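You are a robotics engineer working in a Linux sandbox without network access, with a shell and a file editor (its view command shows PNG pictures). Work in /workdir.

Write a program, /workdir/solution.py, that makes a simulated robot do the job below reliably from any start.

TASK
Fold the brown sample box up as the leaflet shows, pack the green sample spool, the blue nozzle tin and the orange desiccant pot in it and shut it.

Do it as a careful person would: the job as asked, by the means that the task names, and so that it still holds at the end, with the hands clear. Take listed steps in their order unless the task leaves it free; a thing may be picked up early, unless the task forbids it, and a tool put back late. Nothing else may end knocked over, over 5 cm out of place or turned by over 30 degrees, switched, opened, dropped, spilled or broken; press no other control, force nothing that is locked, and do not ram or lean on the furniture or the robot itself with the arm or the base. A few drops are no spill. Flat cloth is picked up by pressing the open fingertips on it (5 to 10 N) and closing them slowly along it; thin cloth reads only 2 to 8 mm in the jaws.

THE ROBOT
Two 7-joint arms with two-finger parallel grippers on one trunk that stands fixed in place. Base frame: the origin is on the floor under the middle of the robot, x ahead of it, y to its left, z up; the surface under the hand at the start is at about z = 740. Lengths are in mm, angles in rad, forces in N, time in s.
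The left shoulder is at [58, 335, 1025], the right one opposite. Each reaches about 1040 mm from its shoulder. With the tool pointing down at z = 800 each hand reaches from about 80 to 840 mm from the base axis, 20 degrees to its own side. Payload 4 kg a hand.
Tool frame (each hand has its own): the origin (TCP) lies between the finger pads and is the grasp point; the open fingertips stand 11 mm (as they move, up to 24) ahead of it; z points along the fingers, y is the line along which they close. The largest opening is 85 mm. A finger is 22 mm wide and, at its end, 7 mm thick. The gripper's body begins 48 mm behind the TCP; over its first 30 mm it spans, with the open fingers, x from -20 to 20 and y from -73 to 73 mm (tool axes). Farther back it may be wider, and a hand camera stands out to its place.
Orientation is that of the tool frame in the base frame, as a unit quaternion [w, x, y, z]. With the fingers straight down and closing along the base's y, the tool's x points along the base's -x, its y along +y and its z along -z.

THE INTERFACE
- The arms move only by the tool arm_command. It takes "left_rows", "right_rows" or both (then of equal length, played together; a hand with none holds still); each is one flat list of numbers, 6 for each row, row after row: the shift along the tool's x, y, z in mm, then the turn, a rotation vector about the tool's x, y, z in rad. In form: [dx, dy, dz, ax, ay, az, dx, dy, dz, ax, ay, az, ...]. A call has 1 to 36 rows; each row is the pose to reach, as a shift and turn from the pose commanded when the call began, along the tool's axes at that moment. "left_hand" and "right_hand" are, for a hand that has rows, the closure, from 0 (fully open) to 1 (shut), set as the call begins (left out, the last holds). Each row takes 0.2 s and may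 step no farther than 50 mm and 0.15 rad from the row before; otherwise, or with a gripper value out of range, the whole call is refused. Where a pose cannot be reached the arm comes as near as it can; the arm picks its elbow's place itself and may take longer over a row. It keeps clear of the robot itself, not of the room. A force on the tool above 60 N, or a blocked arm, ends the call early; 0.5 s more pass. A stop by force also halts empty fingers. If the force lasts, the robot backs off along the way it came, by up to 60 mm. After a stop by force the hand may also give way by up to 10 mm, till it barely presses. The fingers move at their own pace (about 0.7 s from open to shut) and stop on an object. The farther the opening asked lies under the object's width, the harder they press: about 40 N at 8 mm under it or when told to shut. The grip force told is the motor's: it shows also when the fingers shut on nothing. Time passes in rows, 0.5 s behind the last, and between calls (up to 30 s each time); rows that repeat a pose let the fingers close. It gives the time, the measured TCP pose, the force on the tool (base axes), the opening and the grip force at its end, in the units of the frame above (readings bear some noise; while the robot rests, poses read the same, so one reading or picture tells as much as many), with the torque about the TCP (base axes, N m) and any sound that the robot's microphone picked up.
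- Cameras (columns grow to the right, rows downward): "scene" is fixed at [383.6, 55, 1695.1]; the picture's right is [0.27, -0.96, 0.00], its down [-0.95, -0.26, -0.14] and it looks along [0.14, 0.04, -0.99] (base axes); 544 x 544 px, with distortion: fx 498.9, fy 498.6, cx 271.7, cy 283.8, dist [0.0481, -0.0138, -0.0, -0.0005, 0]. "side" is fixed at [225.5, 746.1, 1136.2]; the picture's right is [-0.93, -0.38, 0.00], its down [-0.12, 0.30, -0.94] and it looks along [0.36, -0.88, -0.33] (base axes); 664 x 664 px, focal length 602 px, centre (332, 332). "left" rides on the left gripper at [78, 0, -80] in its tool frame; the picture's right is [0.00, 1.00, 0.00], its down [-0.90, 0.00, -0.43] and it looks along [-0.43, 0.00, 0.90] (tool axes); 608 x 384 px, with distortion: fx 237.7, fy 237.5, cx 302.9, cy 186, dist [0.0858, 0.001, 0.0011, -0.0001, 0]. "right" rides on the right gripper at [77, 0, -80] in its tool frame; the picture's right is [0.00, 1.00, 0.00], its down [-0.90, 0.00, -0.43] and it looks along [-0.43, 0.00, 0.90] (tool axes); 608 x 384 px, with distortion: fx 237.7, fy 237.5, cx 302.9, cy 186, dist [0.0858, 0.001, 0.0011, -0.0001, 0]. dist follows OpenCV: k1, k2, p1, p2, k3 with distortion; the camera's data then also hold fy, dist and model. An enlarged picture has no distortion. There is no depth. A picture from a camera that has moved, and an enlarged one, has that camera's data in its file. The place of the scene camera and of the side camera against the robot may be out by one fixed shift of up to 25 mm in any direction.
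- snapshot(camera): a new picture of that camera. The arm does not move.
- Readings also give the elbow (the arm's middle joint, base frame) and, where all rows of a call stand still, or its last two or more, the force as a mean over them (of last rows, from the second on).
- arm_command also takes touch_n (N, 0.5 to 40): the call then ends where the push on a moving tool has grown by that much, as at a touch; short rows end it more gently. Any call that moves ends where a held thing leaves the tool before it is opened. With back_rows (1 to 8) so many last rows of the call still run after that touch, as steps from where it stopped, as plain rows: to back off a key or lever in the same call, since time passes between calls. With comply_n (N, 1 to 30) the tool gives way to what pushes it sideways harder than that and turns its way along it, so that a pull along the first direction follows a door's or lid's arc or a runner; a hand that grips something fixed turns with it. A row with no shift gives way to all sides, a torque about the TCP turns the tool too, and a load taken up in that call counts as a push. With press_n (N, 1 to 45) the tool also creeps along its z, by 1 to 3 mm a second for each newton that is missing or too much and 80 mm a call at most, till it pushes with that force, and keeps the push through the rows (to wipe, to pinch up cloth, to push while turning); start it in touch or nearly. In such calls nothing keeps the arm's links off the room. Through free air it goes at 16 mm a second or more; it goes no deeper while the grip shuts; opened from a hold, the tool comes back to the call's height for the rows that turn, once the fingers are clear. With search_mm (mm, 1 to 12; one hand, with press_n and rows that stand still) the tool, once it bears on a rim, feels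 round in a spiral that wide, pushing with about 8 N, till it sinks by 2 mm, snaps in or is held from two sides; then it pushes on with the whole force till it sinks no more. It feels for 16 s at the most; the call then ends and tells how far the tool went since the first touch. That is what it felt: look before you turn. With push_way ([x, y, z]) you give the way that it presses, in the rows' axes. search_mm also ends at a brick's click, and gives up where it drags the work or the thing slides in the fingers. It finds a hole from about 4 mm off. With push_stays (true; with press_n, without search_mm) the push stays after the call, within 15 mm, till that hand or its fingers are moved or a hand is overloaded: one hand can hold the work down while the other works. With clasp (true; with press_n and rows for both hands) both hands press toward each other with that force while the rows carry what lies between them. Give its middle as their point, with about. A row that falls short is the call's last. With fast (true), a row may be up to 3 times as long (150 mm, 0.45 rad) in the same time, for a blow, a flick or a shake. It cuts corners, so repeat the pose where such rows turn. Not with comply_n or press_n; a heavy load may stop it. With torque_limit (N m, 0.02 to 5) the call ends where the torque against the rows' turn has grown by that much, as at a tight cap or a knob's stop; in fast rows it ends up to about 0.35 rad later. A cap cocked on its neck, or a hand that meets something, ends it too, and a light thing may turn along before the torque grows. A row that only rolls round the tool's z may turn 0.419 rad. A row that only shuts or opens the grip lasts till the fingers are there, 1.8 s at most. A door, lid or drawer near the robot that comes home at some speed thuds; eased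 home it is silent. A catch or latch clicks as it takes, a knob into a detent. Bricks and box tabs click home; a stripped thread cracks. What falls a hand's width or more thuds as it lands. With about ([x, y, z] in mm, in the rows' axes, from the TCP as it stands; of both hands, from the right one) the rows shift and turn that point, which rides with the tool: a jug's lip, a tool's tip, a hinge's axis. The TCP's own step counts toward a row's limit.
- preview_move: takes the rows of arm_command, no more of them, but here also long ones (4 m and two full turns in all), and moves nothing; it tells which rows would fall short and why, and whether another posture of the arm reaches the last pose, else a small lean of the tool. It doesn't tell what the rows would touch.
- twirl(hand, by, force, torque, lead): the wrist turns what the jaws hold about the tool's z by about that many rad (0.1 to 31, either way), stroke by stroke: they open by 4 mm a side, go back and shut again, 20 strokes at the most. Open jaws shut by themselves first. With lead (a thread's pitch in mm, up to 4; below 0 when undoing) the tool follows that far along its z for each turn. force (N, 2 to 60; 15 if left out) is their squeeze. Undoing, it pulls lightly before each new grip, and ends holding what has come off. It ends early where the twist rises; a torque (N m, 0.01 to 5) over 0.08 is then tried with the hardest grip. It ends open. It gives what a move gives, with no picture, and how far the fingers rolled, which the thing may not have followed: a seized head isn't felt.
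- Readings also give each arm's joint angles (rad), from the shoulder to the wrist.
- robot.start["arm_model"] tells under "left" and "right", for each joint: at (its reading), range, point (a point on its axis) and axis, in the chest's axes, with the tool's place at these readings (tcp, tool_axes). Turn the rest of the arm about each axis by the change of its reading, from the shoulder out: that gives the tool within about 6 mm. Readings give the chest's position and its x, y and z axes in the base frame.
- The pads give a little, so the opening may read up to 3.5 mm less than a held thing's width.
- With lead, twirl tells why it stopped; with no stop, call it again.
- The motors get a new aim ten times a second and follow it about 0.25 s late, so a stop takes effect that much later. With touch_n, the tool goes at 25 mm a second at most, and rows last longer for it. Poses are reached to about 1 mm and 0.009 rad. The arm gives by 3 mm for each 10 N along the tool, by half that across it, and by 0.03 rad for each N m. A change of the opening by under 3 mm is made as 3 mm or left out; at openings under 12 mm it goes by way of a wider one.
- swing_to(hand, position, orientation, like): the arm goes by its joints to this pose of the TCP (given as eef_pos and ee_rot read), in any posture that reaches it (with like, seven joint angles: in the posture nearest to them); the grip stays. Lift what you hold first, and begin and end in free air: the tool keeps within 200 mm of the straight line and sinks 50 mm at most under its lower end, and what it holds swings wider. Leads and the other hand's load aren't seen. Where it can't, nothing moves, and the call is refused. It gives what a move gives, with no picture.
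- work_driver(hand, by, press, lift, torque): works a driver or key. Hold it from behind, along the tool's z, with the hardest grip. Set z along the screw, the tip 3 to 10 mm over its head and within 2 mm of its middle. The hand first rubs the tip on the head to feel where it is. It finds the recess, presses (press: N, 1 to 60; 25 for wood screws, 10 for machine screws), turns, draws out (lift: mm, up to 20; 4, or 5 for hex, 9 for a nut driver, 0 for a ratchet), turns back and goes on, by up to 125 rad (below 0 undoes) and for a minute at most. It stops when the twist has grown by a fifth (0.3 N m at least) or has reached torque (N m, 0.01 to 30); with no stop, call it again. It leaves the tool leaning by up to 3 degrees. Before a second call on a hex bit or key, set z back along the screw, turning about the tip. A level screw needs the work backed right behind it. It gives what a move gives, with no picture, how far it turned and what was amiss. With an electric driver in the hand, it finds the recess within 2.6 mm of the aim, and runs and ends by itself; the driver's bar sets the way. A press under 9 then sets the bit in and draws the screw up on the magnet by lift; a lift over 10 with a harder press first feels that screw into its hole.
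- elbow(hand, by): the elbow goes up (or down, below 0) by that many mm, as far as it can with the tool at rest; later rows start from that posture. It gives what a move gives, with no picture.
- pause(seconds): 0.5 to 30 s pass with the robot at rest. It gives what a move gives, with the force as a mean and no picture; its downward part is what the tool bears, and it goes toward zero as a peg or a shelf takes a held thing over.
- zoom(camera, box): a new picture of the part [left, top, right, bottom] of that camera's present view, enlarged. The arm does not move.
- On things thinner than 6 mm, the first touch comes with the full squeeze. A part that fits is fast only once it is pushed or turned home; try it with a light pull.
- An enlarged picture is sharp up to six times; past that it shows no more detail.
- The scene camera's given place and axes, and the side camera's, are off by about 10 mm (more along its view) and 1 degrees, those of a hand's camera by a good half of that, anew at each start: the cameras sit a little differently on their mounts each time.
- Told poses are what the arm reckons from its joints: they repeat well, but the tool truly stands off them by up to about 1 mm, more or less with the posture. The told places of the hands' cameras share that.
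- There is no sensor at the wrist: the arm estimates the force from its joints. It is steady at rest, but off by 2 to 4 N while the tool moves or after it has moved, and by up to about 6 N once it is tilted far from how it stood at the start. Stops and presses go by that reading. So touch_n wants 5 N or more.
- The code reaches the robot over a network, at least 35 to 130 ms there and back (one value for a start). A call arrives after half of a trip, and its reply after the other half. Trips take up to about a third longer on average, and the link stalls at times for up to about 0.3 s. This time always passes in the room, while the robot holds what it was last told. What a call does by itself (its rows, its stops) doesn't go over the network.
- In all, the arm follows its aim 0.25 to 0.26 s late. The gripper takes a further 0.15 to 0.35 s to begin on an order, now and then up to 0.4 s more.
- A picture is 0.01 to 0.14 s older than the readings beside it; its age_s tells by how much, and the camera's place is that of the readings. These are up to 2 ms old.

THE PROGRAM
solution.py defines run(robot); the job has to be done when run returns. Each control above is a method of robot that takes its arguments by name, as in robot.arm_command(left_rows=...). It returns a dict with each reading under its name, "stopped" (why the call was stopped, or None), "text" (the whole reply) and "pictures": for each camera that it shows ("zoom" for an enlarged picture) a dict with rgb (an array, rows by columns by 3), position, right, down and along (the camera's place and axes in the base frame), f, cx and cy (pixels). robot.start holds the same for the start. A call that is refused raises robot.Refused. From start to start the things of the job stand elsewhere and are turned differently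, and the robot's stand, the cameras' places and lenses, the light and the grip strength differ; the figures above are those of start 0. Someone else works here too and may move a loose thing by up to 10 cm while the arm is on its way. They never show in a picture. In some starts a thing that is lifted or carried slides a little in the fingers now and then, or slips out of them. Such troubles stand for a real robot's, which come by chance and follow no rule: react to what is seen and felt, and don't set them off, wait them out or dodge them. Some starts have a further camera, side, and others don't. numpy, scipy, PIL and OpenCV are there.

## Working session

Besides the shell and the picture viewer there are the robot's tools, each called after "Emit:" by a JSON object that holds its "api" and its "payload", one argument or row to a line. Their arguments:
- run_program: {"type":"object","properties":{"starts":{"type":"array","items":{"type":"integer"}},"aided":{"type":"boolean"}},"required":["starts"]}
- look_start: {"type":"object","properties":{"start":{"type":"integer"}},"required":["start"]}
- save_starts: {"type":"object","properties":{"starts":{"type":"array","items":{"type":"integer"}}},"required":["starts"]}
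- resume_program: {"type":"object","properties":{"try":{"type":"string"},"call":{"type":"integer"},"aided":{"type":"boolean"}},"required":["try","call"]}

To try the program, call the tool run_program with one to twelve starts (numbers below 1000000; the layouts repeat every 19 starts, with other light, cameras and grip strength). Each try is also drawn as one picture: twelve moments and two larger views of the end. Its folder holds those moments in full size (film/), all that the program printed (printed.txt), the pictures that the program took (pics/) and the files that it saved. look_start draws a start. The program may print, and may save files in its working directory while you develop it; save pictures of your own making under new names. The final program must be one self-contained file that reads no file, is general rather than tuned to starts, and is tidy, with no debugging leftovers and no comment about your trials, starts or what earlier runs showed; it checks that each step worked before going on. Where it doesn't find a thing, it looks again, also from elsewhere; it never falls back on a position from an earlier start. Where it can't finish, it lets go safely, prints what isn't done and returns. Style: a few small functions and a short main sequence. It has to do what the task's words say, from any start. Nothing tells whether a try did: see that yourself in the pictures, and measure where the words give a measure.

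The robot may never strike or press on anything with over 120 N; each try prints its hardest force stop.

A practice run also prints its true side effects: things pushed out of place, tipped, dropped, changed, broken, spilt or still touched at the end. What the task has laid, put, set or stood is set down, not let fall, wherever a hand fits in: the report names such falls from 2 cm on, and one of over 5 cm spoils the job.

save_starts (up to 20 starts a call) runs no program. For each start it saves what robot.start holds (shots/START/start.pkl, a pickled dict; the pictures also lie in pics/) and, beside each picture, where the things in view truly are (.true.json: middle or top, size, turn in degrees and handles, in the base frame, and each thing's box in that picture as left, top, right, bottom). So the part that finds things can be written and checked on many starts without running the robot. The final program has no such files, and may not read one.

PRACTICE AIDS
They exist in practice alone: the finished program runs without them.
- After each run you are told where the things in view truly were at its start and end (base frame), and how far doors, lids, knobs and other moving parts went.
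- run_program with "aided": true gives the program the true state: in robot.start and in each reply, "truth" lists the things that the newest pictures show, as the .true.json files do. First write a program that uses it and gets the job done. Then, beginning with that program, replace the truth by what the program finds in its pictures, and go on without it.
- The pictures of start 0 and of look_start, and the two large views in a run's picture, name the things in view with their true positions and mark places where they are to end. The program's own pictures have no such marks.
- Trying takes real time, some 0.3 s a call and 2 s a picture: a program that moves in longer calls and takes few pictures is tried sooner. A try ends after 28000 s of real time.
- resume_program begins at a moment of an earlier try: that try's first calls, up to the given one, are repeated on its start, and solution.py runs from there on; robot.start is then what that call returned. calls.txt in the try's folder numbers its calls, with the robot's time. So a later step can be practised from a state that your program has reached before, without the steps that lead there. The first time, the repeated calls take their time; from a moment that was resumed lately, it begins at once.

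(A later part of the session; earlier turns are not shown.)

```bash
cd /workdir && cat parts/b_arms.py && cat dev/tracer.py && cat dev/brief.py
```

```text
# ---------------------------------------------------------------- the arms

SHOULDER = {'left': np.array([58., 335., 285.]), 'right': np.array([58., -335., 285.])}
PARK = {'left': np.array([350., 400., 170.]), 'right': np.array([350., -400., 170.])}
UPPER_ARM, FOREARM, WRIST = 420.8, 314.3, 333.5
ELBOW_UP = 0, 0.2, 0, 2.1, 0, 0.9       # the first six joints of a parked arm
TRAVEL = 95.        # the fingertips cross the work at this height
# Balls that cover a hand: place in the tool's axes, from the fingertips, radius, and shift along y as it opens.
HAND = np.array([[x, y * side, -z, radius, share * side] for side in (-1, 1) for x, y, z, radius, share in
                 [(-5, 3, 7, 7, .5), (5, 3, 7, 7, .5), (0, 3, 22, 11, .5), (0, 8, 38, 13, .5), (0, 24, 52, 18, .4),
                  (0, 46, 76, 21, .1), (56, 25, 162, 23, 0)]]
                + [[0, 0, -80, 30, 0], [-36, 0, -116, 24, 0], [80, 0, -108, 24, 0], [52, 0, -130, 14, 0]]
                + [[0, 0, -z, 40, 0] for z in range(115, 270, 30)] + [[0, 0, -300, 46, 0], [0, 0, -WRIST, 50, 0]])
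RADII = np.r_[HAND[:, 3], [52, 56, 60, 60, 60, 60, 64, 64]]


def outreach(hand, poses):
    """From the shoulder to the wrist."""
    return poses[..., :3] - WRIST * tool_axes(poses)[..., 2] - SHOULDER[hand]


def twist(hand, poses):
    """How far the wrist is turned from the middle of its range."""
    return poses[..., 3] - bearing(outreach(hand, poses))


def unwound(hand, path):
    """The path, with the whole turns that keep the wrist nearest to the middle of its range."""
    path = np.array(path, float)
    path[..., 3] -= 360 * np.round(np.mean(twist(hand, path)) / 360)
    return path


def arm_balls(hand, poses, opening=0.):
    """The middles of the balls that cover the hand and its arm, at each pose."""
    out = outreach(hand, poses)
    span = np.linalg.norm(out, axis=1, keepdims=True)
    along = out / span
    side = np.cross([0, 0, 1], along)
    side /= np.linalg.norm(side, axis=1, keepdims=True)
    foot = np.minimum((UPPER_ARM ** 2 - FOREARM ** 2 + span ** 2) / (2 * span), UPPER_ARM)
    swivel = -0.07 * twist(hand, poses)[:, None] - SHOULDER[hand][1] / 48
    elbow = along * foot + np.sqrt(UPPER_ARM ** 2 - foot ** 2) * (
        cos(swivel) * np.cross(along, side) + sin(swivel) * side)
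    arm = [out + (elbow - out) * t for t in np.arange(1, 8) / 7] + [elbow * 0.75]
    places = HAND[:, :3] + np.outer(HAND[:, 4], [0, opening, 0])
    fingers = poses[:, None, :3] + np.einsum('nij,mj->nmi', tool_axes(poses), places)
    return np.concatenate([fingers, SHOULDER[hand] + np.stack(arm, 1)], 1)


def gap(balls, others, radii):
    """The least room between an arm's balls and other balls."""
    a, b = balls.reshape(-1, 3), others.reshape(-1, 3)
    squares = (a * a).sum(1)[:, None] + (b * b).sum(1) - 2 * a @ b.T
    return (np.sqrt(abs(squares)) - np.resize(RADII, len(a))[:, None] - np.resize(radii, len(b))).min()


def compliance(hand, pose):
    """The matrix that tells by how many mm the fingertips give for each newton."""
    out = outreach(hand, pose)
    span = np.linalg.norm(out)
    give = span / 850 * np.outer([0.39, 0, 1], [0.39, 0, 1]) + np.diag([0.74, span / 620, 0])
    return spin(spin(give, bearing(out)).T, bearing(out))


def pressing(hand, pose, force):
    """The aim that makes fingertips at this pose push with this force."""
    return pose + np.r_[compliance(hand, pose) @ force, 0, 0, 0]


def parked(hand, pose):
    """The pose at the side from which the hand comes to this one, and to which it returns."""
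    return np.r_[PARK[hand], bearing(PARK[hand] - SHOULDER[hand]) + 0.85 * twist(hand, pose), 0, 0]


def way_in(hand, pose, height=TRAVEL):
    return [raised(parked(hand, pose), height), raised(pose, height), pose]


class Arms:
    """Moves the hands through poses and keeps the latest readings."""

    def __init__(self, robot):
        self.robot, self.reading, self.clicks, self.aim = robot, robot.start, 0, {}
        for hand, sense in zip(HANDS, (-1, 1)):
            wrist = np.degrees(self.reading[hand + '_joint angles'][6])
            self.aim[hand] = np.array([0, 0, 0, sense * wrist, 0, 0])
            self.aim[hand] = self.pose(hand)

    def pose(self, hand):
        """Where the hand is measured to be."""
        axes = Rotation.from_quat(np.roll(self.reading[hand + '_ee_rot'], -1)).as_matrix()
        tip = self.reading[hand + '_eef_pos'] + TIP * axes[:, 2] - [0, 0, TABLE]
        lean = np.degrees(np.arccos(np.clip(-axes[2, 2], -1, 1))) * unit(bearing(-axes[:, 2]))
        upright = tool_axes([0, 0, 0, 0, *lean]).T @ axes[:, 0]
        near = self.aim[hand][3]
        return np.r_[tip, near + wrap(-bearing(upright) - near), lean]

    def give(self, hand):
        """How far the hand is pushed off its aim: a measure of the force on it."""
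        return (self.pose(hand) - self.aim[hand])[:3]

    def opening(self, hand):
        return self.reading[hand + '_gripper_width']

    def call(self, control, **arguments):
        try:
            self.reading = getattr(self.robot, control)(**arguments)
        except self.robot.Refused as refusal:
            raise Trouble(refusal) from None
        self.clicks += ''.join(re.findall('heard:.*', self.reading['text'])).count('click')
        return self.reading

    def rows(self, hand, poses):
        start, axes = tool_axes(self.aim[hand]), tool_axes(poses)
        shift = poses[:, :3] - TIP * axes[..., 2] - (self.aim[hand][:3] - TIP * start[:, 2])
        return np.c_[shift @ start, turn_vectors(start.T @ axes)].ravel().tolist()

    def move(self, paths, openings=None, step=45., carrying=False, **options):
        """Runs each hand through its poses, all in the same calls."""
        paths = {h: refine(np.vstack([self.aim[h], p]), step) for h, p in paths.items()}
        count = max(map(len, paths.values()))
        paths = {h: np.vstack([p] + [p[-1]] * (count - len(p))) for h, p in paths.items()}
        grips = {h + '_hand': 1 - mm / 85 for h, mm in (openings or {}).items()}
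        while count:
            turned = np.max([abs(p[:, 3:] - self.aim[h][3:]).sum(1) for h, p in paths.items()], 0)
            n = min(36, count, *np.flatnonzero(turned > 165))
            rows = {h + '_rows': self.rows(h, p[:n]) for h, p in paths.items()}
            self.call('arm_command', **rows, **grips, **options)
            self.aim.update({h: p[n - 1] for h, p in paths.items()})
            stop = self.reading['stopped'] or ''
            short = re.search(r'(\w+) hand out of reach.*?row (\d+)', self.reading['text'])
            if short and not stop:
                self.aim.update({h: p[int(short[2]) - 1] for h, p in paths.items()}, **{short[1]: self.pose(short[1])})
                raise Trouble('a pose is out of reach')
            if stop:
                self.aim.update({h: self.pose(h) for h in paths})
                if carrying or 'left the tool' not in stop:
                    raise Trouble(stop)
                done = int(re.search(r'row (\d+)', stop)[1]) - 1
                return self.move({h: p[done:] for h, p in paths.items()}, openings, step, **options)
            paths, count = {h: p[n:] for h, p in paths.items()}, count - n

    def grip(self, hand, opening):
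        self.move({hand: [self.aim[hand]] * 2}, {hand: opening})

    def wait(self, seconds):
        self.call('pause', seconds=seconds)

    def away(self, hand):
        return np.linalg.norm(self.aim[hand][:2] - PARK[hand][:2]) > 5

    def park(self, *hands, height=TRAVEL):
        """Lifts the hands and takes them to the sides, one after the other; one that is hindered tries again later."""
        for hand in filter(self.away, hands * 3):
            with contextlib.suppress(Trouble):
                self.move({hand: way_in(hand, self.aim[hand], height)[1::-1]})
                self.settle(hand)
        if any(map(self.away, hands)):
            raise Trouble('a hand cannot get clear')

    def settle(self, hand):
        """Gives a parked arm that has gone over its shoulder, or is off its aim, its usual posture again."""
        joints, axes = self.reading[hand + '_joint angles'], tool_axes(self.aim[hand])
        if joints[1] < 0 or np.linalg.norm(self.give(hand)) > 2.5:
            position = self.aim[hand][:3] - TIP * axes[:, 2] + [0, 0, TABLE]
            orientation = np.roll(Rotation.from_matrix(axes).as_quat(), 1)
            self.call('swing_to', hand=hand, position=position.tolist(), orientation=orientation.tolist(),
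                      like=[*ELBOW_UP, joints[6]])

    def can_follow(self, *plans):
        """Whether the robot finds that parked hands, coming in one after the other, reach all of their plans."""
        ways = [refine(np.array([self.aim[plan.hand], *way_in(plan.hand, plan.path[0], plan.height)]), 400, 60)
                for plan in plans]
        count, rows = sum(map(len, ways)), {}
        for index, (plan, way) in enumerate(zip(plans, ways)):
            way = np.vstack([self.aim[plan.hand]] * sum(map(len, ways[:index])) + [way] + [way[-1]] * 36)[:count]
            steps = np.linspace(0, len(plan.path) - 1, min(36 - count, 16)).round().astype(int) * (plan is plans[-1])
            rows[plan.hand + '_rows'] = self.rows(plan.hand, np.vstack([way, plan.path[steps]]))
        with contextlib.suppress(self.robot.Refused):
            return 'short by' not in self.robot.preview_move(**rows)['text']

    def enter(self, hand, pose, opening=0., height=TRAVEL):
        """Brings a parked hand to above the pose."""
        self.move({hand: way_in(hand, pose, height)[:2]}, {hand: opening})


def strain(hand, path, obstacles):
    """How awkward the path is for this arm; infinite where it can't be done."""
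    wrists = outreach(hand, path)
    span = np.linalg.norm(wrists, axis=1)
    room = gap(arm_balls(hand, path), obstacles[:, :3], obstacles[:, 3])
    if span.max() > 715 or span.min() < 280 or room < 0 or path[:, 0].min() < 200:
        return np.inf
    stretch = span.max() / 200 + max(0, span.max() - 660) ** 2 / 150 + max(0, 200 - wrists[:, 0].min()) ** 2 / 200
    turning = np.linalg.norm(path[:, 4:], axis=1).max() / 3 + (abs(twist(hand, path)).max() / 120) ** 4
    return stretch + turning + max(0, 12 - room)


Plan = namedtuple('Plan', 'cost hand choice path height balls')


def ranked(options, obstacles, flops, height=TRAVEL):
    """Plans for either hand from options, (cost, choice, path), the easiest first; one that has flopped counts less."""
    plans = []
    for (cost, choice, path), hand in itertools.product(options, HANDS):
        path = unwound(hand, path)
        cost += strain(hand, path, obstacles) + sum(5 * all(abs(path[0] - pose) < 7) for pose in flops[hand])
        if np.isfinite(cost):
            sweep = np.vstack([refine(np.array(way_in(hand, path[0], height)), 45, 30),
                               refine(np.vstack([path[0], path]), 40, 10)])
            plans.append(Plan(cost, hand, choice, path, height, arm_balls(hand, sweep)))
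    if not plans:
        raise Trouble('no hand can get there')
    return sorted(plans, key=lambda plan: plan.cost)


def best_pair(workers, holders, mismatch, refused):
    """The cost and the plans of the working and holding hand that go best together, apart from the refused pairs."""
    best = np.inf, None, None
    for work in workers:
        for hold in holders:
            if work.cost + hold.cost >= best[0]:
                break
            cost = work.cost + hold.cost + mismatch(work.choice, hold.path[0])
            cost += sum((0, 2, np.inf)[(work is pair[0]) + (hold is pair[1])] for pair in refused)
            if hold.hand != work.hand and cost < best[0]:
                room = gap(work.balls, arm_balls(hold.hand, hold.path), RADII)
                cost += max(0, 35 - room) ** 2 / 40 if room > 6 else np.inf
                if cost < best[0]:
                    best = cost, work, hold
    return best
"""Runs the real program with logging against the truth (when aided)."""
import load
from exp import *
import time,traceback,json
N=[0]; LAST={}
def tb():
    b=TRUE.get('brown sample box'); return b and Frame(*b['centre'][:2],b['yaw'])
NAMES={'lid flap':'flap','left lid wing':'left wing','right lid wing':'right wing'}
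def true_bends(): return {NAMES.get(n,n):t['now'] for n,t in TRUE.items() if 'now' in t}
class Robot:
    def __init__(s,r): s.r=r; s.start=r.start; s.Refused=r.Refused; take(r.start); s.clock=0; s.n=0
    def __getattr__(s,name):
        def f(**k):
            r=getattr(s.r,name)(**k); s.n+=1; LAST['new']=take(r) if name in('snapshot','zoom') else {}; s.clock=r.get('clock',s.clock)
            if name in('snapshot','zoom'): c='zoom' if name=='zoom' else k['camera']; LAST[c]=r['pictures'][c]; LAST[c+'_new']=LAST['new']
            if name=='preview_move' and 'short by' in r['text']: LAST['fails']=LAST.get('fails',0)+1; print(s.n,re.findall('.*short by.*',r['text'])[0][:200],file=open('previews.txt','a'))
            if name=='swing_to': log(f'   ! #{s.n} swing',k['hand'],np.array(r[k['hand']+'_joint angles']),f't{s.clock:.0f}')
            for hd in HANDS:
                J=r.get(hd+'_joint angles')
                if J is not None:
                    if (J[1]<0)!=LAST.get(hd+'flip',False): log(f'   ! #{s.n} {hd} j2 now {J[1]:.2f}',np.array(J),r[hd+'_eef_pos'],r[hd+'_elbow'])
                    LAST[hd+'flip']=J[1]<0
                    if name=='arm_command': print(s.n,hd,*J,*r[hd+'_eef_pos'],*r[hd+'_ee_rot'],*r[hd+'_elbow'],file=open('joints.txt','a'))
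            h=re.findall('heard:.*',r['text'])
            if r.get('stopped') or h or ('short by' in r['text'] and name!='preview_move'): log(f"   t{s.clock:.0f} #{s.n}",(r.get('stopped') or '')[:70],*h,*[x[:120] for x in re.findall('.*short by.*',r['text'])])
            return r
        return f
def pack(p): return {**p,'rgb':cv2.imencode('.png',p['rgb'])[1]}
def state(S): return dict(box=np.r_[S.box.origin[:2],S.box.yaw],bends=dict(S.bends),top=S.top,stowed=set(S.stowed),items={n:np.r_[f.origin[:2],f.yaw] for n,f in S.items.items()},lenses={c:(l.error.copy(),l.white) for c,l in S.lenses.items()},aim={h:a.copy() for h,a in S.arms.aim.items()})
def install():
    look=Scene.look
    def look2(S,aims={}):
        before=state(S); t=time.time()
        try: look(S,aims)
        finally:
            R=S.arms.robot; T=tb(); B=true_bends(); new=set(LAST.get('scene_new',{}))|set(LAST.get('zoom_new',{})); new={NAMES.get(n,n) for n in new}
            pickle.dump(dict(before=before,after=state(S),aims=aims,wide=pack(LAST['scene']),close=pack(LAST.get('zoom',LAST['scene'])),true=dict(TRUE),new=new),open(f'look{R.n:03d}.pkl','wb'))
            d=lambda f,g:np.r_[g.local(f.origin)[:2],wrap(f.yaw-g.yaw)]
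            msg=f'  look t{R.clock:.0f} #{R.n} box {np.r_[S.box.origin[:2],S.box.yaw]}'
            if T: msg+=f' err {d(S.box,T)} '+' '.join(f"{short(n)}={B[n]:.0f}"+(f'~{S.bends[n]:.0f}' if n in aims else '') for n in B if n in aims or (abs(B[n])>1.5 and abs(B[n]-LAST.get('B',{}).get(n,0))>4))
            else: msg+=' '+' '.join(f'{short(n)}~{S.bends[n]:.0f}' for n in aims)
            LAST['B']=B
            for n in ITEMS:
                f=S.items.get(n); t=TRUE.get(n)
                if not f: msg+=f' NO {n[-4:]}'
                elif t and np.linalg.norm(f.origin[:2]-t['centre'][:2])>5: msg+=f" {n[-4:]} off {f.origin[:2]-t['centre'][:2]}"
                if t and t.get('tilt',0)>10: msg+=f" {n[-4:]} tilt {t['tilt']} yaw {t['yaw']}"
                if isinstance(f,Lying): msg+=f' LYING {wrap(f.yaw):.0f}'
            log(msg)
    Scene.look=look2
    att=load.attempt
    def att2(S,step):
        log(type(step).__name__,getattr(step,'name',''),step.hand,f'{step.cost:.0f}',f"previews refused {LAST.pop('fails',0)}",step.choice if step.choice is not None else '',*(['room',LAST['room'][0],'hold',S.box.local(step.spot[:3])[:2].round(),step.spot[3:].round()] if isinstance(step,Team) else []))
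        ok=att(S,step)
        if not ok: log('  NOT DONE')
        if isinstance(step,Pack) and tb() and step.name in TRUE: log('   at',tb().local(np.array(TRUE[step.name]['centre'])-[0,0,740]))
        if isinstance(step,(Shut,Seat)) and tb(): log('   END',' '.join(f"{short(n)}={t['now']:.0f}"+(f"@{t['centre'][2]-740:.0f}" if short(n) in('flap','lid') else '') for n,t in TRUE.items() if 'now' in t and short(n) in ('flap','lid','bw','top','iw','LLW','RLW')))
        return ok
    load.attempt=att2
    fi=load.find_item
    def fi2(view,item,lk,middle,stray):
        f=fi(view,item,lk,middle,stray)
        if stray<30:
            n=([n for n in ITEMS if ITEMS[n] is item]+[POT])[0]; t=TRUE.get(n)
            view.known=0*view.known; log('   hover',round(match(view,lk,[item.shape],f.origin if f else middle,2 if f else 14,[f.yaw if f else 0])[1],2),f and (f.origin[:2]-middle[:2]),t and f and f.origin[:2]-t['centre'][:2])
        return f
    load.find_item=fi2
    bp=load.best_pair
    def bp2(*a):
        r=bp(*a); LAST['room']=r[2] and (round(gap(r[1].balls,arm_balls(r[2].hand,r[2].path),RADII)),); return r
    load.best_pair=bp2
    load.print=lambda *a:log('  !',*a)
    fe=Fold.feel_edge
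    def fe2(F,force):
        if force>BEAR: log('   slip -> again with',force)
        fe(F,force); A=F.arms; p=A.pose(F.hand); LAST['z']=round(p[2]-at_crease(F.crease,F.choice,(F.length,0))[0][2],1)
        if LAST.get('zlog',1): log('   edge z',LAST['z'],'give',spin(A.give(F.hand),-F.crease.yaw),'over' if p[0]<F.scene.top[0,0] else 'on')
    Fold.feel_edge=fe2
    cf=Arms.can_follow
def traced(robot):
    install()
    try: load.run(Robot(robot))
    except Exception: log(traceback.format_exc())
def restore(robot,run,n):
    """The scene as it was after look n of that run."""
    install(); d=pickle.load(open(glob.glob(f'/workdir/runs/{run}*/look{n:03d}.pkl')[0],'rb'))['after']
    robot.start=dict(robot.pause(seconds=0.5)); R=Robot(robot); R.n=n+1; A=Arms(R); A.aim=d['aim']; S=Scene(A)
    S.box=Frame(*d['box']); S.bends=d['bends']; S.top=d['top']; S.stowed=d.get('stowed',set()); S.items={n:Frame(*v) for n,v in d['items'].items()}
    for c,(e,w) in d['lenses'].items(): S.lenses[c].error,S.lenses[c].white=e,w
    return S

def spyglass(S,names,point=(0,-66,30),size=120,cam='side'):
    """Logs true bends after every stroke."""
    R=S.arms.robot; stroke=Team.stroke
    def lk(tag=''):
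        new=view(R.r,S.box.world(point),size,cam); B=true_bends(); R.n+=1
        log(f'    t{R.clock:.0f}',tag,' '.join(f"{short(n)}={B[n]:.0f}"+('' if n in {NAMES.get(k,k) for k in new} else '?') for n in names if n in B),*[f'{h[0]} {spin(S.arms.give(h),-S.box.yaw)} w{S.arms.opening(h):.1f}/{S.arms.reading[h+"_gripper_force"]:.0f}N' for h in HANDS if S.arms.opening(h)>2 or not getattr(S,'brief',0)])
    def st(T,*a,**k): stroke(T,*a,**k); lk()
    Team.stroke=st; return lk
"""One line a run: retries, slips, refusals, stops."""
import sys,glob,re
for d in sorted(glob.glob(f'/workdir/runs/{sys.argv[1]}_*')):
    out=[]; step=''
    for l in open(d+'/log.txt'):
        if re.match('[A-Z][a-z]+ ',l) and 'previews' in l:
            step=l.split()[0]; n=int(re.search(r'refused (\d+)',l)[1]); full=l.strip()
            if n: out.append(f'{step}:ref{n}')
            if step=='Wing' and 'Wing' not in ' '.join(o for o in out if o.startswith('[')): out.append('['+re.sub(r'previews refused \d+ |  ',' ',full)[:60]+']')
        elif 'slip ->' in l: out.append(f'{step}:SLIP(z{z})')
        elif 'edge z' in l: z=l.split()[2]+l.split()[-1]
        elif 'NOT DONE' in l: out.append(f'{step}:NOTDONE')
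        elif re.match(r'   t\d+',l) and 'click' not in l: out.append(f'{step}:'+re.sub(r'\s+',' ',l)[:95])
        elif 'swing' in l or 'j2 now' in l: out.append(f'{step}:'+l.split()[2]+l.split()[3])
        elif l.startswith('  !') and 'folded, packed' not in l: out.append(l.strip()[:60])
    print(d.split('/')[-1],' '.join(out))
```

```bash
cd /workdir && cat parts/e_main.py parts/c_zscene.py
```

```text
# ---------------------------------------------------------------- moving things

class Solo:
    """A step for one hand.  Making it plans it."""
    bends = {}

    def __init__(self, scene, options, but=None):
        self.scene, self.arms = scene, scene.arms
        plan = next(filter(scene.allows, ranked(options, scene.obstacles(but), scene.flops)[:80]), None)
        if not plan:
            raise Trouble('no hand can get there')
        self.cost, self.hand, self.choice, self.path = plan[:4]

    def end(self):
        self.arms.park(self.hand)


def grasp(frame, width, tall, heading, lean):
    """The pose of jaws that hold an item, so wide and so tall, that stands in this frame."""
    up = 5 + FINGER * abs(sin(lean)) - drawback(width)
    aside = (up - tall / 2) * np.tan(np.radians(lean))
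    return frame.pose([*aside * unit(heading), up], heading, lean * unit(heading))


def walls(box):
    """Small balls that cover the tray's walls."""
    corners = [(44, 69), (91.5, 66), (91.5, -66), (-91.5, -66), (-91.5, 66), (-44, 69)]
    rim = refine(np.pad(corners, [(0, 0), (0, 4)]), 8)[:, :3]
    return [[*box.world(point + [0, 0, z]), 3] for point in rim for z in (10, 25, 40)]


LOW, HIGH = 49, 64      # lifts of an item: beside the walls, and over them with room for it to slide in the fingers


def carry_ways(scene, name, width):
    """Ways to carry an item that is held by this width: what speaks against each, its lift and its points in the box.

    The best leads round the tray and in at its open back, for what falls on a wall tips over.
    An oblong item that can only be had by its sides is set down behind the tray, to be taken anew.
    """
    size, place = ITEMS[name][:2]
    x, y, _ = scene.box.local(scene.items[name].origin)
    if width != size[0]:
        return [(40, HIGH, [(0, 115)])]
    if scene.packed(name):
        return [(0, LOW, [place])]
    gate, side = np.clip(place[0], -8, 8), np.copysign(135, x)
    corners = [(side, y)] * int(y < 0 and abs(x) < 135) + [(side, 115)] * int(y < 100)
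    return [(7, HIGH, [place]), (0, LOW, corners + [(gate, 115), (gate, 25), place])]


class Pack(Solo):
    """Picks an item up and sets it down at its place in the tray."""
    form = None

    def __init__(self, scene, name, steady):
        self.name, self.item, self.steady, self.form = name, scene.items[name], steady, self.form or ITEMS[name]
        self.slack = 12 if scene.packed(name) else 22
        self.around = np.array(scene.balls(set(scene.items) - {name}) + walls(scene.box))
        super().__init__(scene, list(self.options(scene)), name)
        self.width = self.choice

    def squeeze(self, pose, width):
        """What speaks against having the open hand at this pose; infinite where it doesn't fit in."""
        balls = arm_balls('left', np.array([pose, raised(pose, 30)]), width + self.slack)
        room = gap(balls, self.around[:, :3], self.around[:, 3])
        return max(0, 8 - room) * 2 if room > -4 else np.inf

    def options(self, scene):
        size = self.form.size
        for heading, lean in itertools.product(range(0, 360, 15 if size[0] == size[1] else 90), (0, -12, 12, -24, 24)):
            width = size[heading % 180 == 0]
            pick = grasp(self.item, width, size[2], heading, lean)
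            squeeze = self.squeeze(pick, width)
            for (cost, lift, points), turn in itertools.product(carry_ways(scene, self.name, width), (0, 180)):
                put = grasp(scene.box.part(*points[-1], turn - heading), width, size[2], heading, lean)
                put[2:4] = put[2] + 3, pick[3] + wrap(put[3] - pick[3])
                carry = np.linspace(raised(pick, pick[2] + lift), raised(put, pick[2] + lift), len(points) + 1)
                carry[1:-1, :2] = scene.box.world(np.pad(points, [(0, 0), (0, 1)]))[:-1, :2]
                yield cost + abs(put[3] - pick[3]) / 90 + squeeze, width, [pick, *carry, put]

    def begin(self):
        """Hovers over the item and makes sure of it with the hand's camera; steady, it has been seen there twice."""
        self.arms.enter(self.hand, self.path[0], self.width + self.slack)
        self.arms.move({self.hand: [self.path[1]] * 2})
        item = find_item(self.scene.view(self.hand), self.form, self.form.near, self.item.origin, 26)
        shift = (item or self.item).origin - self.item.origin
        agreed = item and np.linalg.norm(shift) < 11
        if not (agreed or self.steady):
            raise Trouble(f'the {self.name} has been moved')
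        self.path[:2, :3] += shift / 2 if agreed else shift

    def holds(self):
        return abs(self.arms.opening(self.hand) - self.width + 1) < 4

    def work(self):
        pick, up, *way, put = self.path
        self.scene.stowed.discard(self.name)
        self.arms.move({self.hand: [up, pick]})
        self.arms.grip(self.hand, self.width - 6)
        if not self.holds():
            raise Trouble(f'the {self.name} is not in the fingers')
        self.arms.move({self.hand: [up, *way]}, step=30, carrying=True)
        self.scene.confirm()
        self.arms.move({self.hand: [raised(put, put[2] + 8), put]}, step=30, carrying=True)
        if self.width == self.form.size[0]:
            self.scene.stowed.add(self.name)

    def end(self):
        """Lets go; an item that is still up in the fingers goes back to where it stood first."""
        pick, put, aim = self.path[0], self.path[-1], self.arms.aim[self.hand]
        if aim[2] > put[2] + 4 and self.holds():
            with contextlib.suppress(Trouble):
                self.arms.move({self.hand: [raised(aim, pick[2] + HIGH), raised(pick, pick[2] + HIGH), pick]}, step=30)
        self.arms.grip(self.hand, max(self.width + 12, self.arms.opening(self.hand)))
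        super().end()

    def done(self):
        return self.scene.placed(self.name)


class Stand(Pack):
    """Takes the lying pot across its middle, and tilts it onto its foot on the flat lid, to be taken anew."""
    form = LYING_POT
    leans = (30, -60), (15, -60), (0, -60), (-24, -24)      # at pick and put; the last only fetches a far pot

    def options(self, scene):
        def jaws(frame, height, lean):
            x, z = [7, height] - 9 * unit(90 - lean)
            return frame.pose([x, 0, z], 0, (lean, 0))

        for (first, last), turn in itertools.product(self.leans, range(0, 360, 30)):
            pick, tilt = jaws(self.item, 19, first), first - last
            put = jaws(scene.box.part(0, 150, turn), 4 + 18 * sin(tilt) + 17 * cos(tilt), last)
            put[3] = pick[3] + wrap(put[3] - pick[3])
            cost = self.squeeze(pick, 35) + self.squeeze(put, 35) + (90 - tilt) / 2
            yield cost, 35, [pick, raised(pick, pick[2] + HIGH), raised(put, put[2] + HIGH), put]

    def holds(self):
        return 24 < self.arms.opening(self.hand) < 46


class Slide(Solo):
    """Slides the box through these frames: the tray by its front wall, the flat blank under the fingertips."""

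    def __init__(self, scene, frames):
        self.goal, self.tray = frames[-1], scene.bends.get('inner wall', 0) > 70
        if self.tray:
            options = [(0., None, [frame.pose([0, -65.6, 15], heading) for frame in frames]) for heading in (0, 180)]
        else:
            options = holder_options(scene.box, [[scene.box.local(frame.world([0, 35, FLOOR])) for frame in frames]])
        super().__init__(scene, options)

    def begin(self):
        self.arms.enter(self.hand, self.path[0], 30 * self.tray)
        self.arms.move({self.hand: [raised(self.path[0], 60)]})
        self.scene.confirm()

    def work(self):
        self.arms.move({self.hand: [raised(self.path[0], 12), self.path[0]]})
        self.arms.grip(self.hand, 0)
        self.scene.box = self.goal
        path = [pressing(self.hand, pose, [0, 0, 0 if self.tray else -15]) for pose in self.path]
        self.arms.move({self.hand: path + [self.path[-1]]}, step=20, carrying=True)

    def end(self):
        self.arms.grip(self.hand, 30 * self.tray)
        super().end()

    def done(self):
        return self.scene.box.near(self.goal, 30)


class Seat(Solo):
    """Presses the front of the tucked lid down until it lies level."""
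    level = False

    def __init__(self, scene):
        super().__init__(scene, holder_options(scene.box, [(0, -30, BACK + 3)]))

    def begin(self):
        self.arms.enter(self.hand, self.path[0])
        self.scene.confirm(20)

    def work(self):
        self.arms.move({self.hand: [pressing(self.hand, self.path[0], [0, 0, -3])] * 3}, step=15)
        self.level = self.arms.pose(self.hand)[2] < self.path[0][2] + 3

    def done(self):
        return self.level and not self.scene.in_sight


def route(box, x, y, yaw):
    """Frames that lead from the box's to this one, turning about the middle of the open box."""
    start, goal = box.part(0, 100, 0), Frame(x, y, box.yaw + wrap(yaw - box.yaw)).part(0, 100, 0)
    way = np.linspace([*start.origin[:2], start.yaw], [*goal.origin[:2], goal.yaw], 16)
    return [Frame(*values).part(0, -100, 0) for values in way]


def blank_routes(scene):
    """Ways to drag the blank a little, each with what speaks against it."""
    for shift in itertools.product(range(-180, 61, 20), range(-120, 121, 30)):
        x, y = scene.box.origin[:2] + shift
        if x > scene.top[0, 0] + 95:
            cost = 10 * any(shift) + np.hypot(*shift) / 12 + np.hypot(x - 480, y) / 15
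            yield cost, route(scene.box, x, y, scene.box.yaw)


def tray_routes(scene):
    """Ways to turn the tray so that its lid lies to the left, where both hands reach all of it."""
    front, back = scene.top[:, 0]
    for x, y, yaw in itertools.product(front + np.arange(80, 300, 25), range(-140, 61, 25), (-12, 0)):
        overhangs = x < front + 100
        yield np.hypot(x - min(490, back - 270), y + 30) / 10 + 10 * overhangs, route(scene.box, x, y, yaw)


def make_room(scene, steps, routes):
    """Slides the box, if that helps, to where these steps are easiest."""
    trial, rated = copy.copy(scene), []
    trial.arms = None
    for cost, frames in sorted(routes(scene), key=lambda option: option[0]):
        if len(rated) < 4 and scene.passable(frames):
            trial.box = frames[-1]
            trial.items = {name: frame for name, frame in scene.items.items() if not scene.packed(name)}
            try:
                cost += Slide(scene, frames).cost / 2 + sum(kind(trial, *details).cost for kind, *details in steps)
                rated.append((cost, frames))
            except Trouble:
                pass
    if not rated:
        raise Trouble('there is no place where the hands can do that')
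    frames = min(rated, key=lambda option: option[0])[1]
    if not frames[-1].near(scene.box, 1):
        attempt(scene, Slide(scene, frames))


# ---------------------------------------------------------------- the job

TRAY = [(Side, 'left'), (Side, 'right'), (Ears, 'left'), (Ears, 'right'), (Front,), (Lock,)]
LID = [(Wing, 'left'), (Wing, 'right'), (Flap,), (Back,), (Shut,), (Seat,)]


def attempt(scene, step):
    """Does a step, clears the hands and looks whether it has worked."""
    try:
        step.begin()
        step.work()
    except Trouble as trouble:
        print(f'{type(step).__name__}: {trouble}')
    with contextlib.suppress(Trouble):
        step.end()
    scene.arms.park(*HANDS)
    scene.look(step.bends)
    if step.done():
        scene.bends.update(step.bends)
        return True
    scene.flops[step.hand].append(step.path[0])


def work_through(scene, steps, routes):
    """Does these steps in their order, with the box where there is room for them."""
    make_room(scene, steps, routes)
    for index, (kind, *details) in enumerate(steps):
        for _ in range(6):
            try:
                step = kind(scene, *details)
            except Trouble:
                make_room(scene, steps[index:], routes)
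                continue
            if attempt(scene, step):
                break
        else:
            raise Trouble(f'the step "{" ".join([*details, kind.__name__.lower()])}" keeps failing')


def pack(scene, name):
    """Packs an item; if it comes to lie off its place, it is set right as far as the fingers fit in."""
    seen = []
    try:
        while not scene.placed(name):
            if len(seen) == 8:
                raise Trouble(f'the {name} does not get to its place')
            seen.append(scene.items.get(name) or scene.search(name))
            kind = Stand if isinstance(seen[-1], Lying) else Pack
            attempt(scene, kind(scene, name, any(seen[-1].near(frame, 4) for frame in seen[:-1])))
    except Trouble:
        if not scene.packed(name):
            raise


def shortfall(scene):
    """What is not done."""
    done = {'folding the tray': scene.bends.get('inner wall', 0) > 78,
            **{f'packing the {name}': scene.packed(name) for name in ITEMS},
            'shutting the lid': scene.bends.get('lid', 0) > 78}
    return ', '.join(part for part in done if not done[part]) or 'pressing the lid home'


def run(robot):
    arms = Arms(robot)
    scene = Scene(arms)
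    try:
        arms.park(*HANDS)
        scene.survey()
        work_through(scene, TRAY, blank_routes)
        for name in (SPOOL, TIN, POT):
            pack(scene, name)
        work_through(scene, LID, tray_routes)
        print('The box is folded, packed and shut.')
    except (Trouble, robot.Refused) as trouble:
        with contextlib.suppress(Trouble):
            arms.park(*HANDS)
        print(f'Stopped, as {trouble}. Not done: {shortfall(scene)}.')
# ---------------------------------------------------------------- the scene

class Scene:
    """Where the box and the items are, how the box is folded, and where the table is clear."""

    def __init__(self, arms):
        self.arms, self.lenses = arms, {camera: Lens() for camera in ('scene', *HANDS)}
        self.box = Frame(520, 0, 0)     # the search begins in the middle of the hands' reach
        self.bends, self.items, self.in_sight, self.stowed, self.top, self.close = {}, {}, {}, set(), None, None
        self.flops = {hand: [] for hand in HANDS}       # the first poses of plans that did not work

    def view(self, camera):
        return View(self.arms.robot.snapshot(camera=camera)['pictures'][camera], self.lenses[camera])

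    def close_up(self, wide):
        """The box, enlarged out of the scene camera's view."""
        pixels = wide.pixels(self.box.world(np.vstack([self.corners(), self.corners() * [1, 1, 0]])))
        half = np.clip(np.ptp(pixels, axis=0).max() / 2 + 22, len(wide.known) / 5.7, len(wide.known) / 2 - 1)
        middle = np.clip((pixels.min(0) + pixels.max(0)) / 2, half, len(wide.known) - half)
        reply = self.arms.robot.zoom(camera='scene', box=np.r_[middle - half, middle + half].astype(int).tolist())
        return View(reply['pictures']['zoom'], self.lenses['scene'])

    def hand_views(self, hand, target):
        """Pictures of a place from two spots and from opposite sides, which tell the hand camera's errors."""
        toward = target[:2] - SHOULDER[hand][:2]
        spot = SHOULDER[hand][:2] + toward * min(1, 580 / np.linalg.norm(toward))
        now, views = self.arms.aim[hand][3], []
        poses = sorted((unwound(hand, np.r_[spot, 260, self.box.yaw + heading, 0, 0]) for heading in (0, 180)),
                       key=lambda pose: abs(pose[3] - now))
        for pose in [poses[0] + [*170 * unit(bearing(PARK[hand][:2] - spot)), 0, 0, 0, 0]] + poses:
            self.arms.move({hand: [pose] * 3}, {hand: 85})
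            views.append(self.view(hand))
        self.arms.park(hand)
        return views

    def overview(self):
        """The scene camera's view, with the hands known in it."""
        view = self.view('scene')
        hands = [ball + prism(disc(radius + 5), -radius, radius) for hand, pose in self.arms.aim.items()
                 for ball, radius in zip(arm_balls(hand, pose[None], self.arms.opening(hand))[0], HAND[:, 3])]
        view.know(Frame(0, 0, 0), hands)
        return view

    def views(self, target):
        """The overview and, for as long as more are asked for, the hands' views of a place, the fingers known."""
        yield self.overview()
        for hand in HANDS:
            for view in reversed(self.hand_views(hand, target)):
                height, width = view.known.shape
                view.known[height * 3 // 5:, abs(np.linspace(-1, 1, width)) > 0.28] = 1
                yield view

    def corners(self):
        return np.concatenate(list(folded(self.bends).values()), 1).reshape(-1, 3)

    def sighting(self, view, stray, turn=0, aims={}):
        """The frame, near the box's, in which it best covers the card in this view, and how well."""
        return match(view, brown, folded({**self.bends, **aims}).values(), self.box.origin, stray,
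                     self.box.yaw + np.arange(-turn, turn + 1, 4))

    def locate(self, view, stray, turn, aims={}):
        """The box's frame as this view shows it, or None."""
        frame, score = self.sighting(view, stray, turn, aims)
        return fit_box([view], frame, {**self.bends, **aims}) if score > 0.3 else None

    def survey(self):
        """Finds the flat blank, and on it the errors of all cameras; then the items and the clear part of the table."""
        for _ in range(3):
            wide = self.overview()
            rough = self.box = self.locate(wide, 300, 180) or self.box
            close = self.close_up(wide)
            views = [view for hand in HANDS for view in self.hand_views(hand, rough.world([0, 90, 0]))]
            self.box = self.locate(views[1], 300, 180) or rough
            self.lenses['scene'].error[3:] += wide.camera()[1] @ (self.box.origin - rough.origin)
            self.box = fit_box([close] + views, self.box, {}, [lens.error for lens in self.lenses.values()])
            if all(self.sighting(view, 4)[1] > 0.75 for view in (close, views[2], views[5])):
                items = self.find_items(wide, self.box.world([0, 55, 0])[:2] + [[-400], [400]])
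                self.top = clear_top(wide, self.box, items)
                return self.look()
            self.lenses = {camera: Lens() for camera in self.lenses}
        raise Trouble('the flat box is not to be found')

    def find_items(self, view, area=None):
        """The items that stand in the oblong between these corners, or on the clear table and a little to its left."""
        area = self.top + [[-10, -10], [0, 120]] if area is None else area
        middle, size = Frame(*area.mean(0), 0), np.ptp(area, axis=0)
        view.known = np.maximum(view.known, 1 - view.cover(middle, [prism(oblong(*size), 0, 0)]))
        lying = find_lying_pot(view, middle.origin, size.max() / 2)
        found = {name: find_item(view, item, item.far, middle.origin, size.max() / 2) for name, item in ITEMS.items()}
        found[POT] = lying or found[POT]
        return {name: frame for name, frame in found.items() if frame}

    def search(self, name):
        """Looks again, also with the hands' cameras, for an item that is missing."""
        for view in self.views(self.top.mean(0)):
            for other, frame in self.items.items():
                view.know(frame, bulk(ITEMS[other]))
            found = self.find_items(view)
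            if name in found:
                return self.items.setdefault(name, found[name])
        raise Trouble(f'the {name} is not to be found')

    def look(self, aims={}):
        """Finds the box and the items afresh, and how far the creases named in aims have come toward them."""
        for by_hand, wide in enumerate(self.views(self.box.origin)):
            guess = max(({}, aims), key=lambda shape: self.sighting(wide, 130, 24, shape)[1]) if aims else {}
            box = self.locate(wide, 220, 24, guess) or self.locate(wide, 350, 180, guess)
            if box:
                break
        else:
            raise Trouble('the box is not to be found')
        self.box = box
        self.close = close = wide if by_hand else self.close_up(wide)
        self.box = fit_box([close], self.box, {**self.bends, **guess})
        if aims:
            self.bends = fit_bends(close, self.box, self.bends, aims)
            self.box = fit_box([close], self.box, self.bends)
        self.in_sight = {name: frame for name, frame in self.find_items(wide).items()
                         if name not in self.stowed or np.linalg.norm(frame.origin - self.box.origin) < 160}
        self.items = {name: self.box.part(*ITEMS[name].place, 90) for name in self.stowed} | self.in_sight

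    def ear(self, name):
        """How far an ear was bent at the last look; it is seen edge on, but its open flutes show dark."""
        def darkness(bend):
            edge = np.linspace(*folded(self.bends | {name: bend})[name].mean(0)[2:4], 20)
            return sample(flutes, self.close.pixels(self.box.world([edge]))).mean()

        flutes = cv2.morphologyEx(cv2.split(self.close.tones)[2], cv2.MORPH_BLACKHAT, np.ones((11, 11)))
        return max(range(-45, 121, 3), key=darkness)

    def confirm(self, stray=4):
        """Makes sure, with a hand about to come down, that the box is not seen farther than stray from its place."""
        view = self.view('scene')
        if self.sighting(view, 130, 12)[1] > max(self.sighting(view, stray)[1] + 0.1, 0.25):
            raise Trouble('the box has been moved')

    def packed(self, name):
        return name in self.items and all(abs(self.box.local(self.items[name].origin)[:2]) < (75, 52))

    def placed(self, name):
        """Whether the item lies in the tray so that it leaves room for the others and for the lid."""
        (length, width, _), place, frame = *ITEMS[name][:2], self.items.get(name)
        if not frame or isinstance(frame, Lying):
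            return False
        aligned = length == width or abs(cos(frame.yaw - self.box.yaw)) < 0.25
        return aligned and all(abs(self.box.local(frame.origin)[:2] - place) < (8, 18))

    def balls(self, names):
        """Balls that cover these items."""
        return [[*self.items[name].world([x, 0, size[2] / 2]), size[1] / 2 + 2] for name in names
                for size in [ITEMS[name].size] for x in np.unique(np.array([-0.7, 0.7]) * (size[0] - size[1]))]

    def obstacles(self, but=None):
        """Balls that cover the loose items, and a huge one for all that stands behind the clear part of the table."""
        loose = [name for name in self.items if name != but and not self.packed(name)]
        return np.array(self.balls(loose) + [[self.top[1, 0] + 9000, 0, 0, 9000]])

    def allows(self, *plans):
        """Whether the robot agrees to these plans; in a scene without arms, steps are only rehearsed."""
        return not self.arms or self.arms.can_follow(*plans)

    def brink(self, point):
        """Whether a finger that feels along the table toward this point might catch on something."""
        (front, right), (_, left) = self.top
        return abs(point[0] - front) < 10 or not right + 32 < point[1] < left - 32

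    def passable(self, frames):
        """Whether the box can slide through these frames without running into anything."""
        hull = cv2.convexHull(np.float32(self.corners()[:, :2]))
        (_, right), (back, left) = self.top

        def room(frame):
            x, y, _ = frame.world(np.c_[hull[:, 0], 0 * hull[:, 0, 0]]).T
            to_items = [-cv2.pointPolygonTest(hull, frame.local(ball[:3])[:2], True) - ball[3]
                        for ball in self.obstacles()[:-1]]
            return np.array([back - x.max(), y.min() - right, left - y.max(), *to_items])

        return np.all([room(frame) for frame in frames] >= np.minimum(room(self.box) - 1, 8))
```

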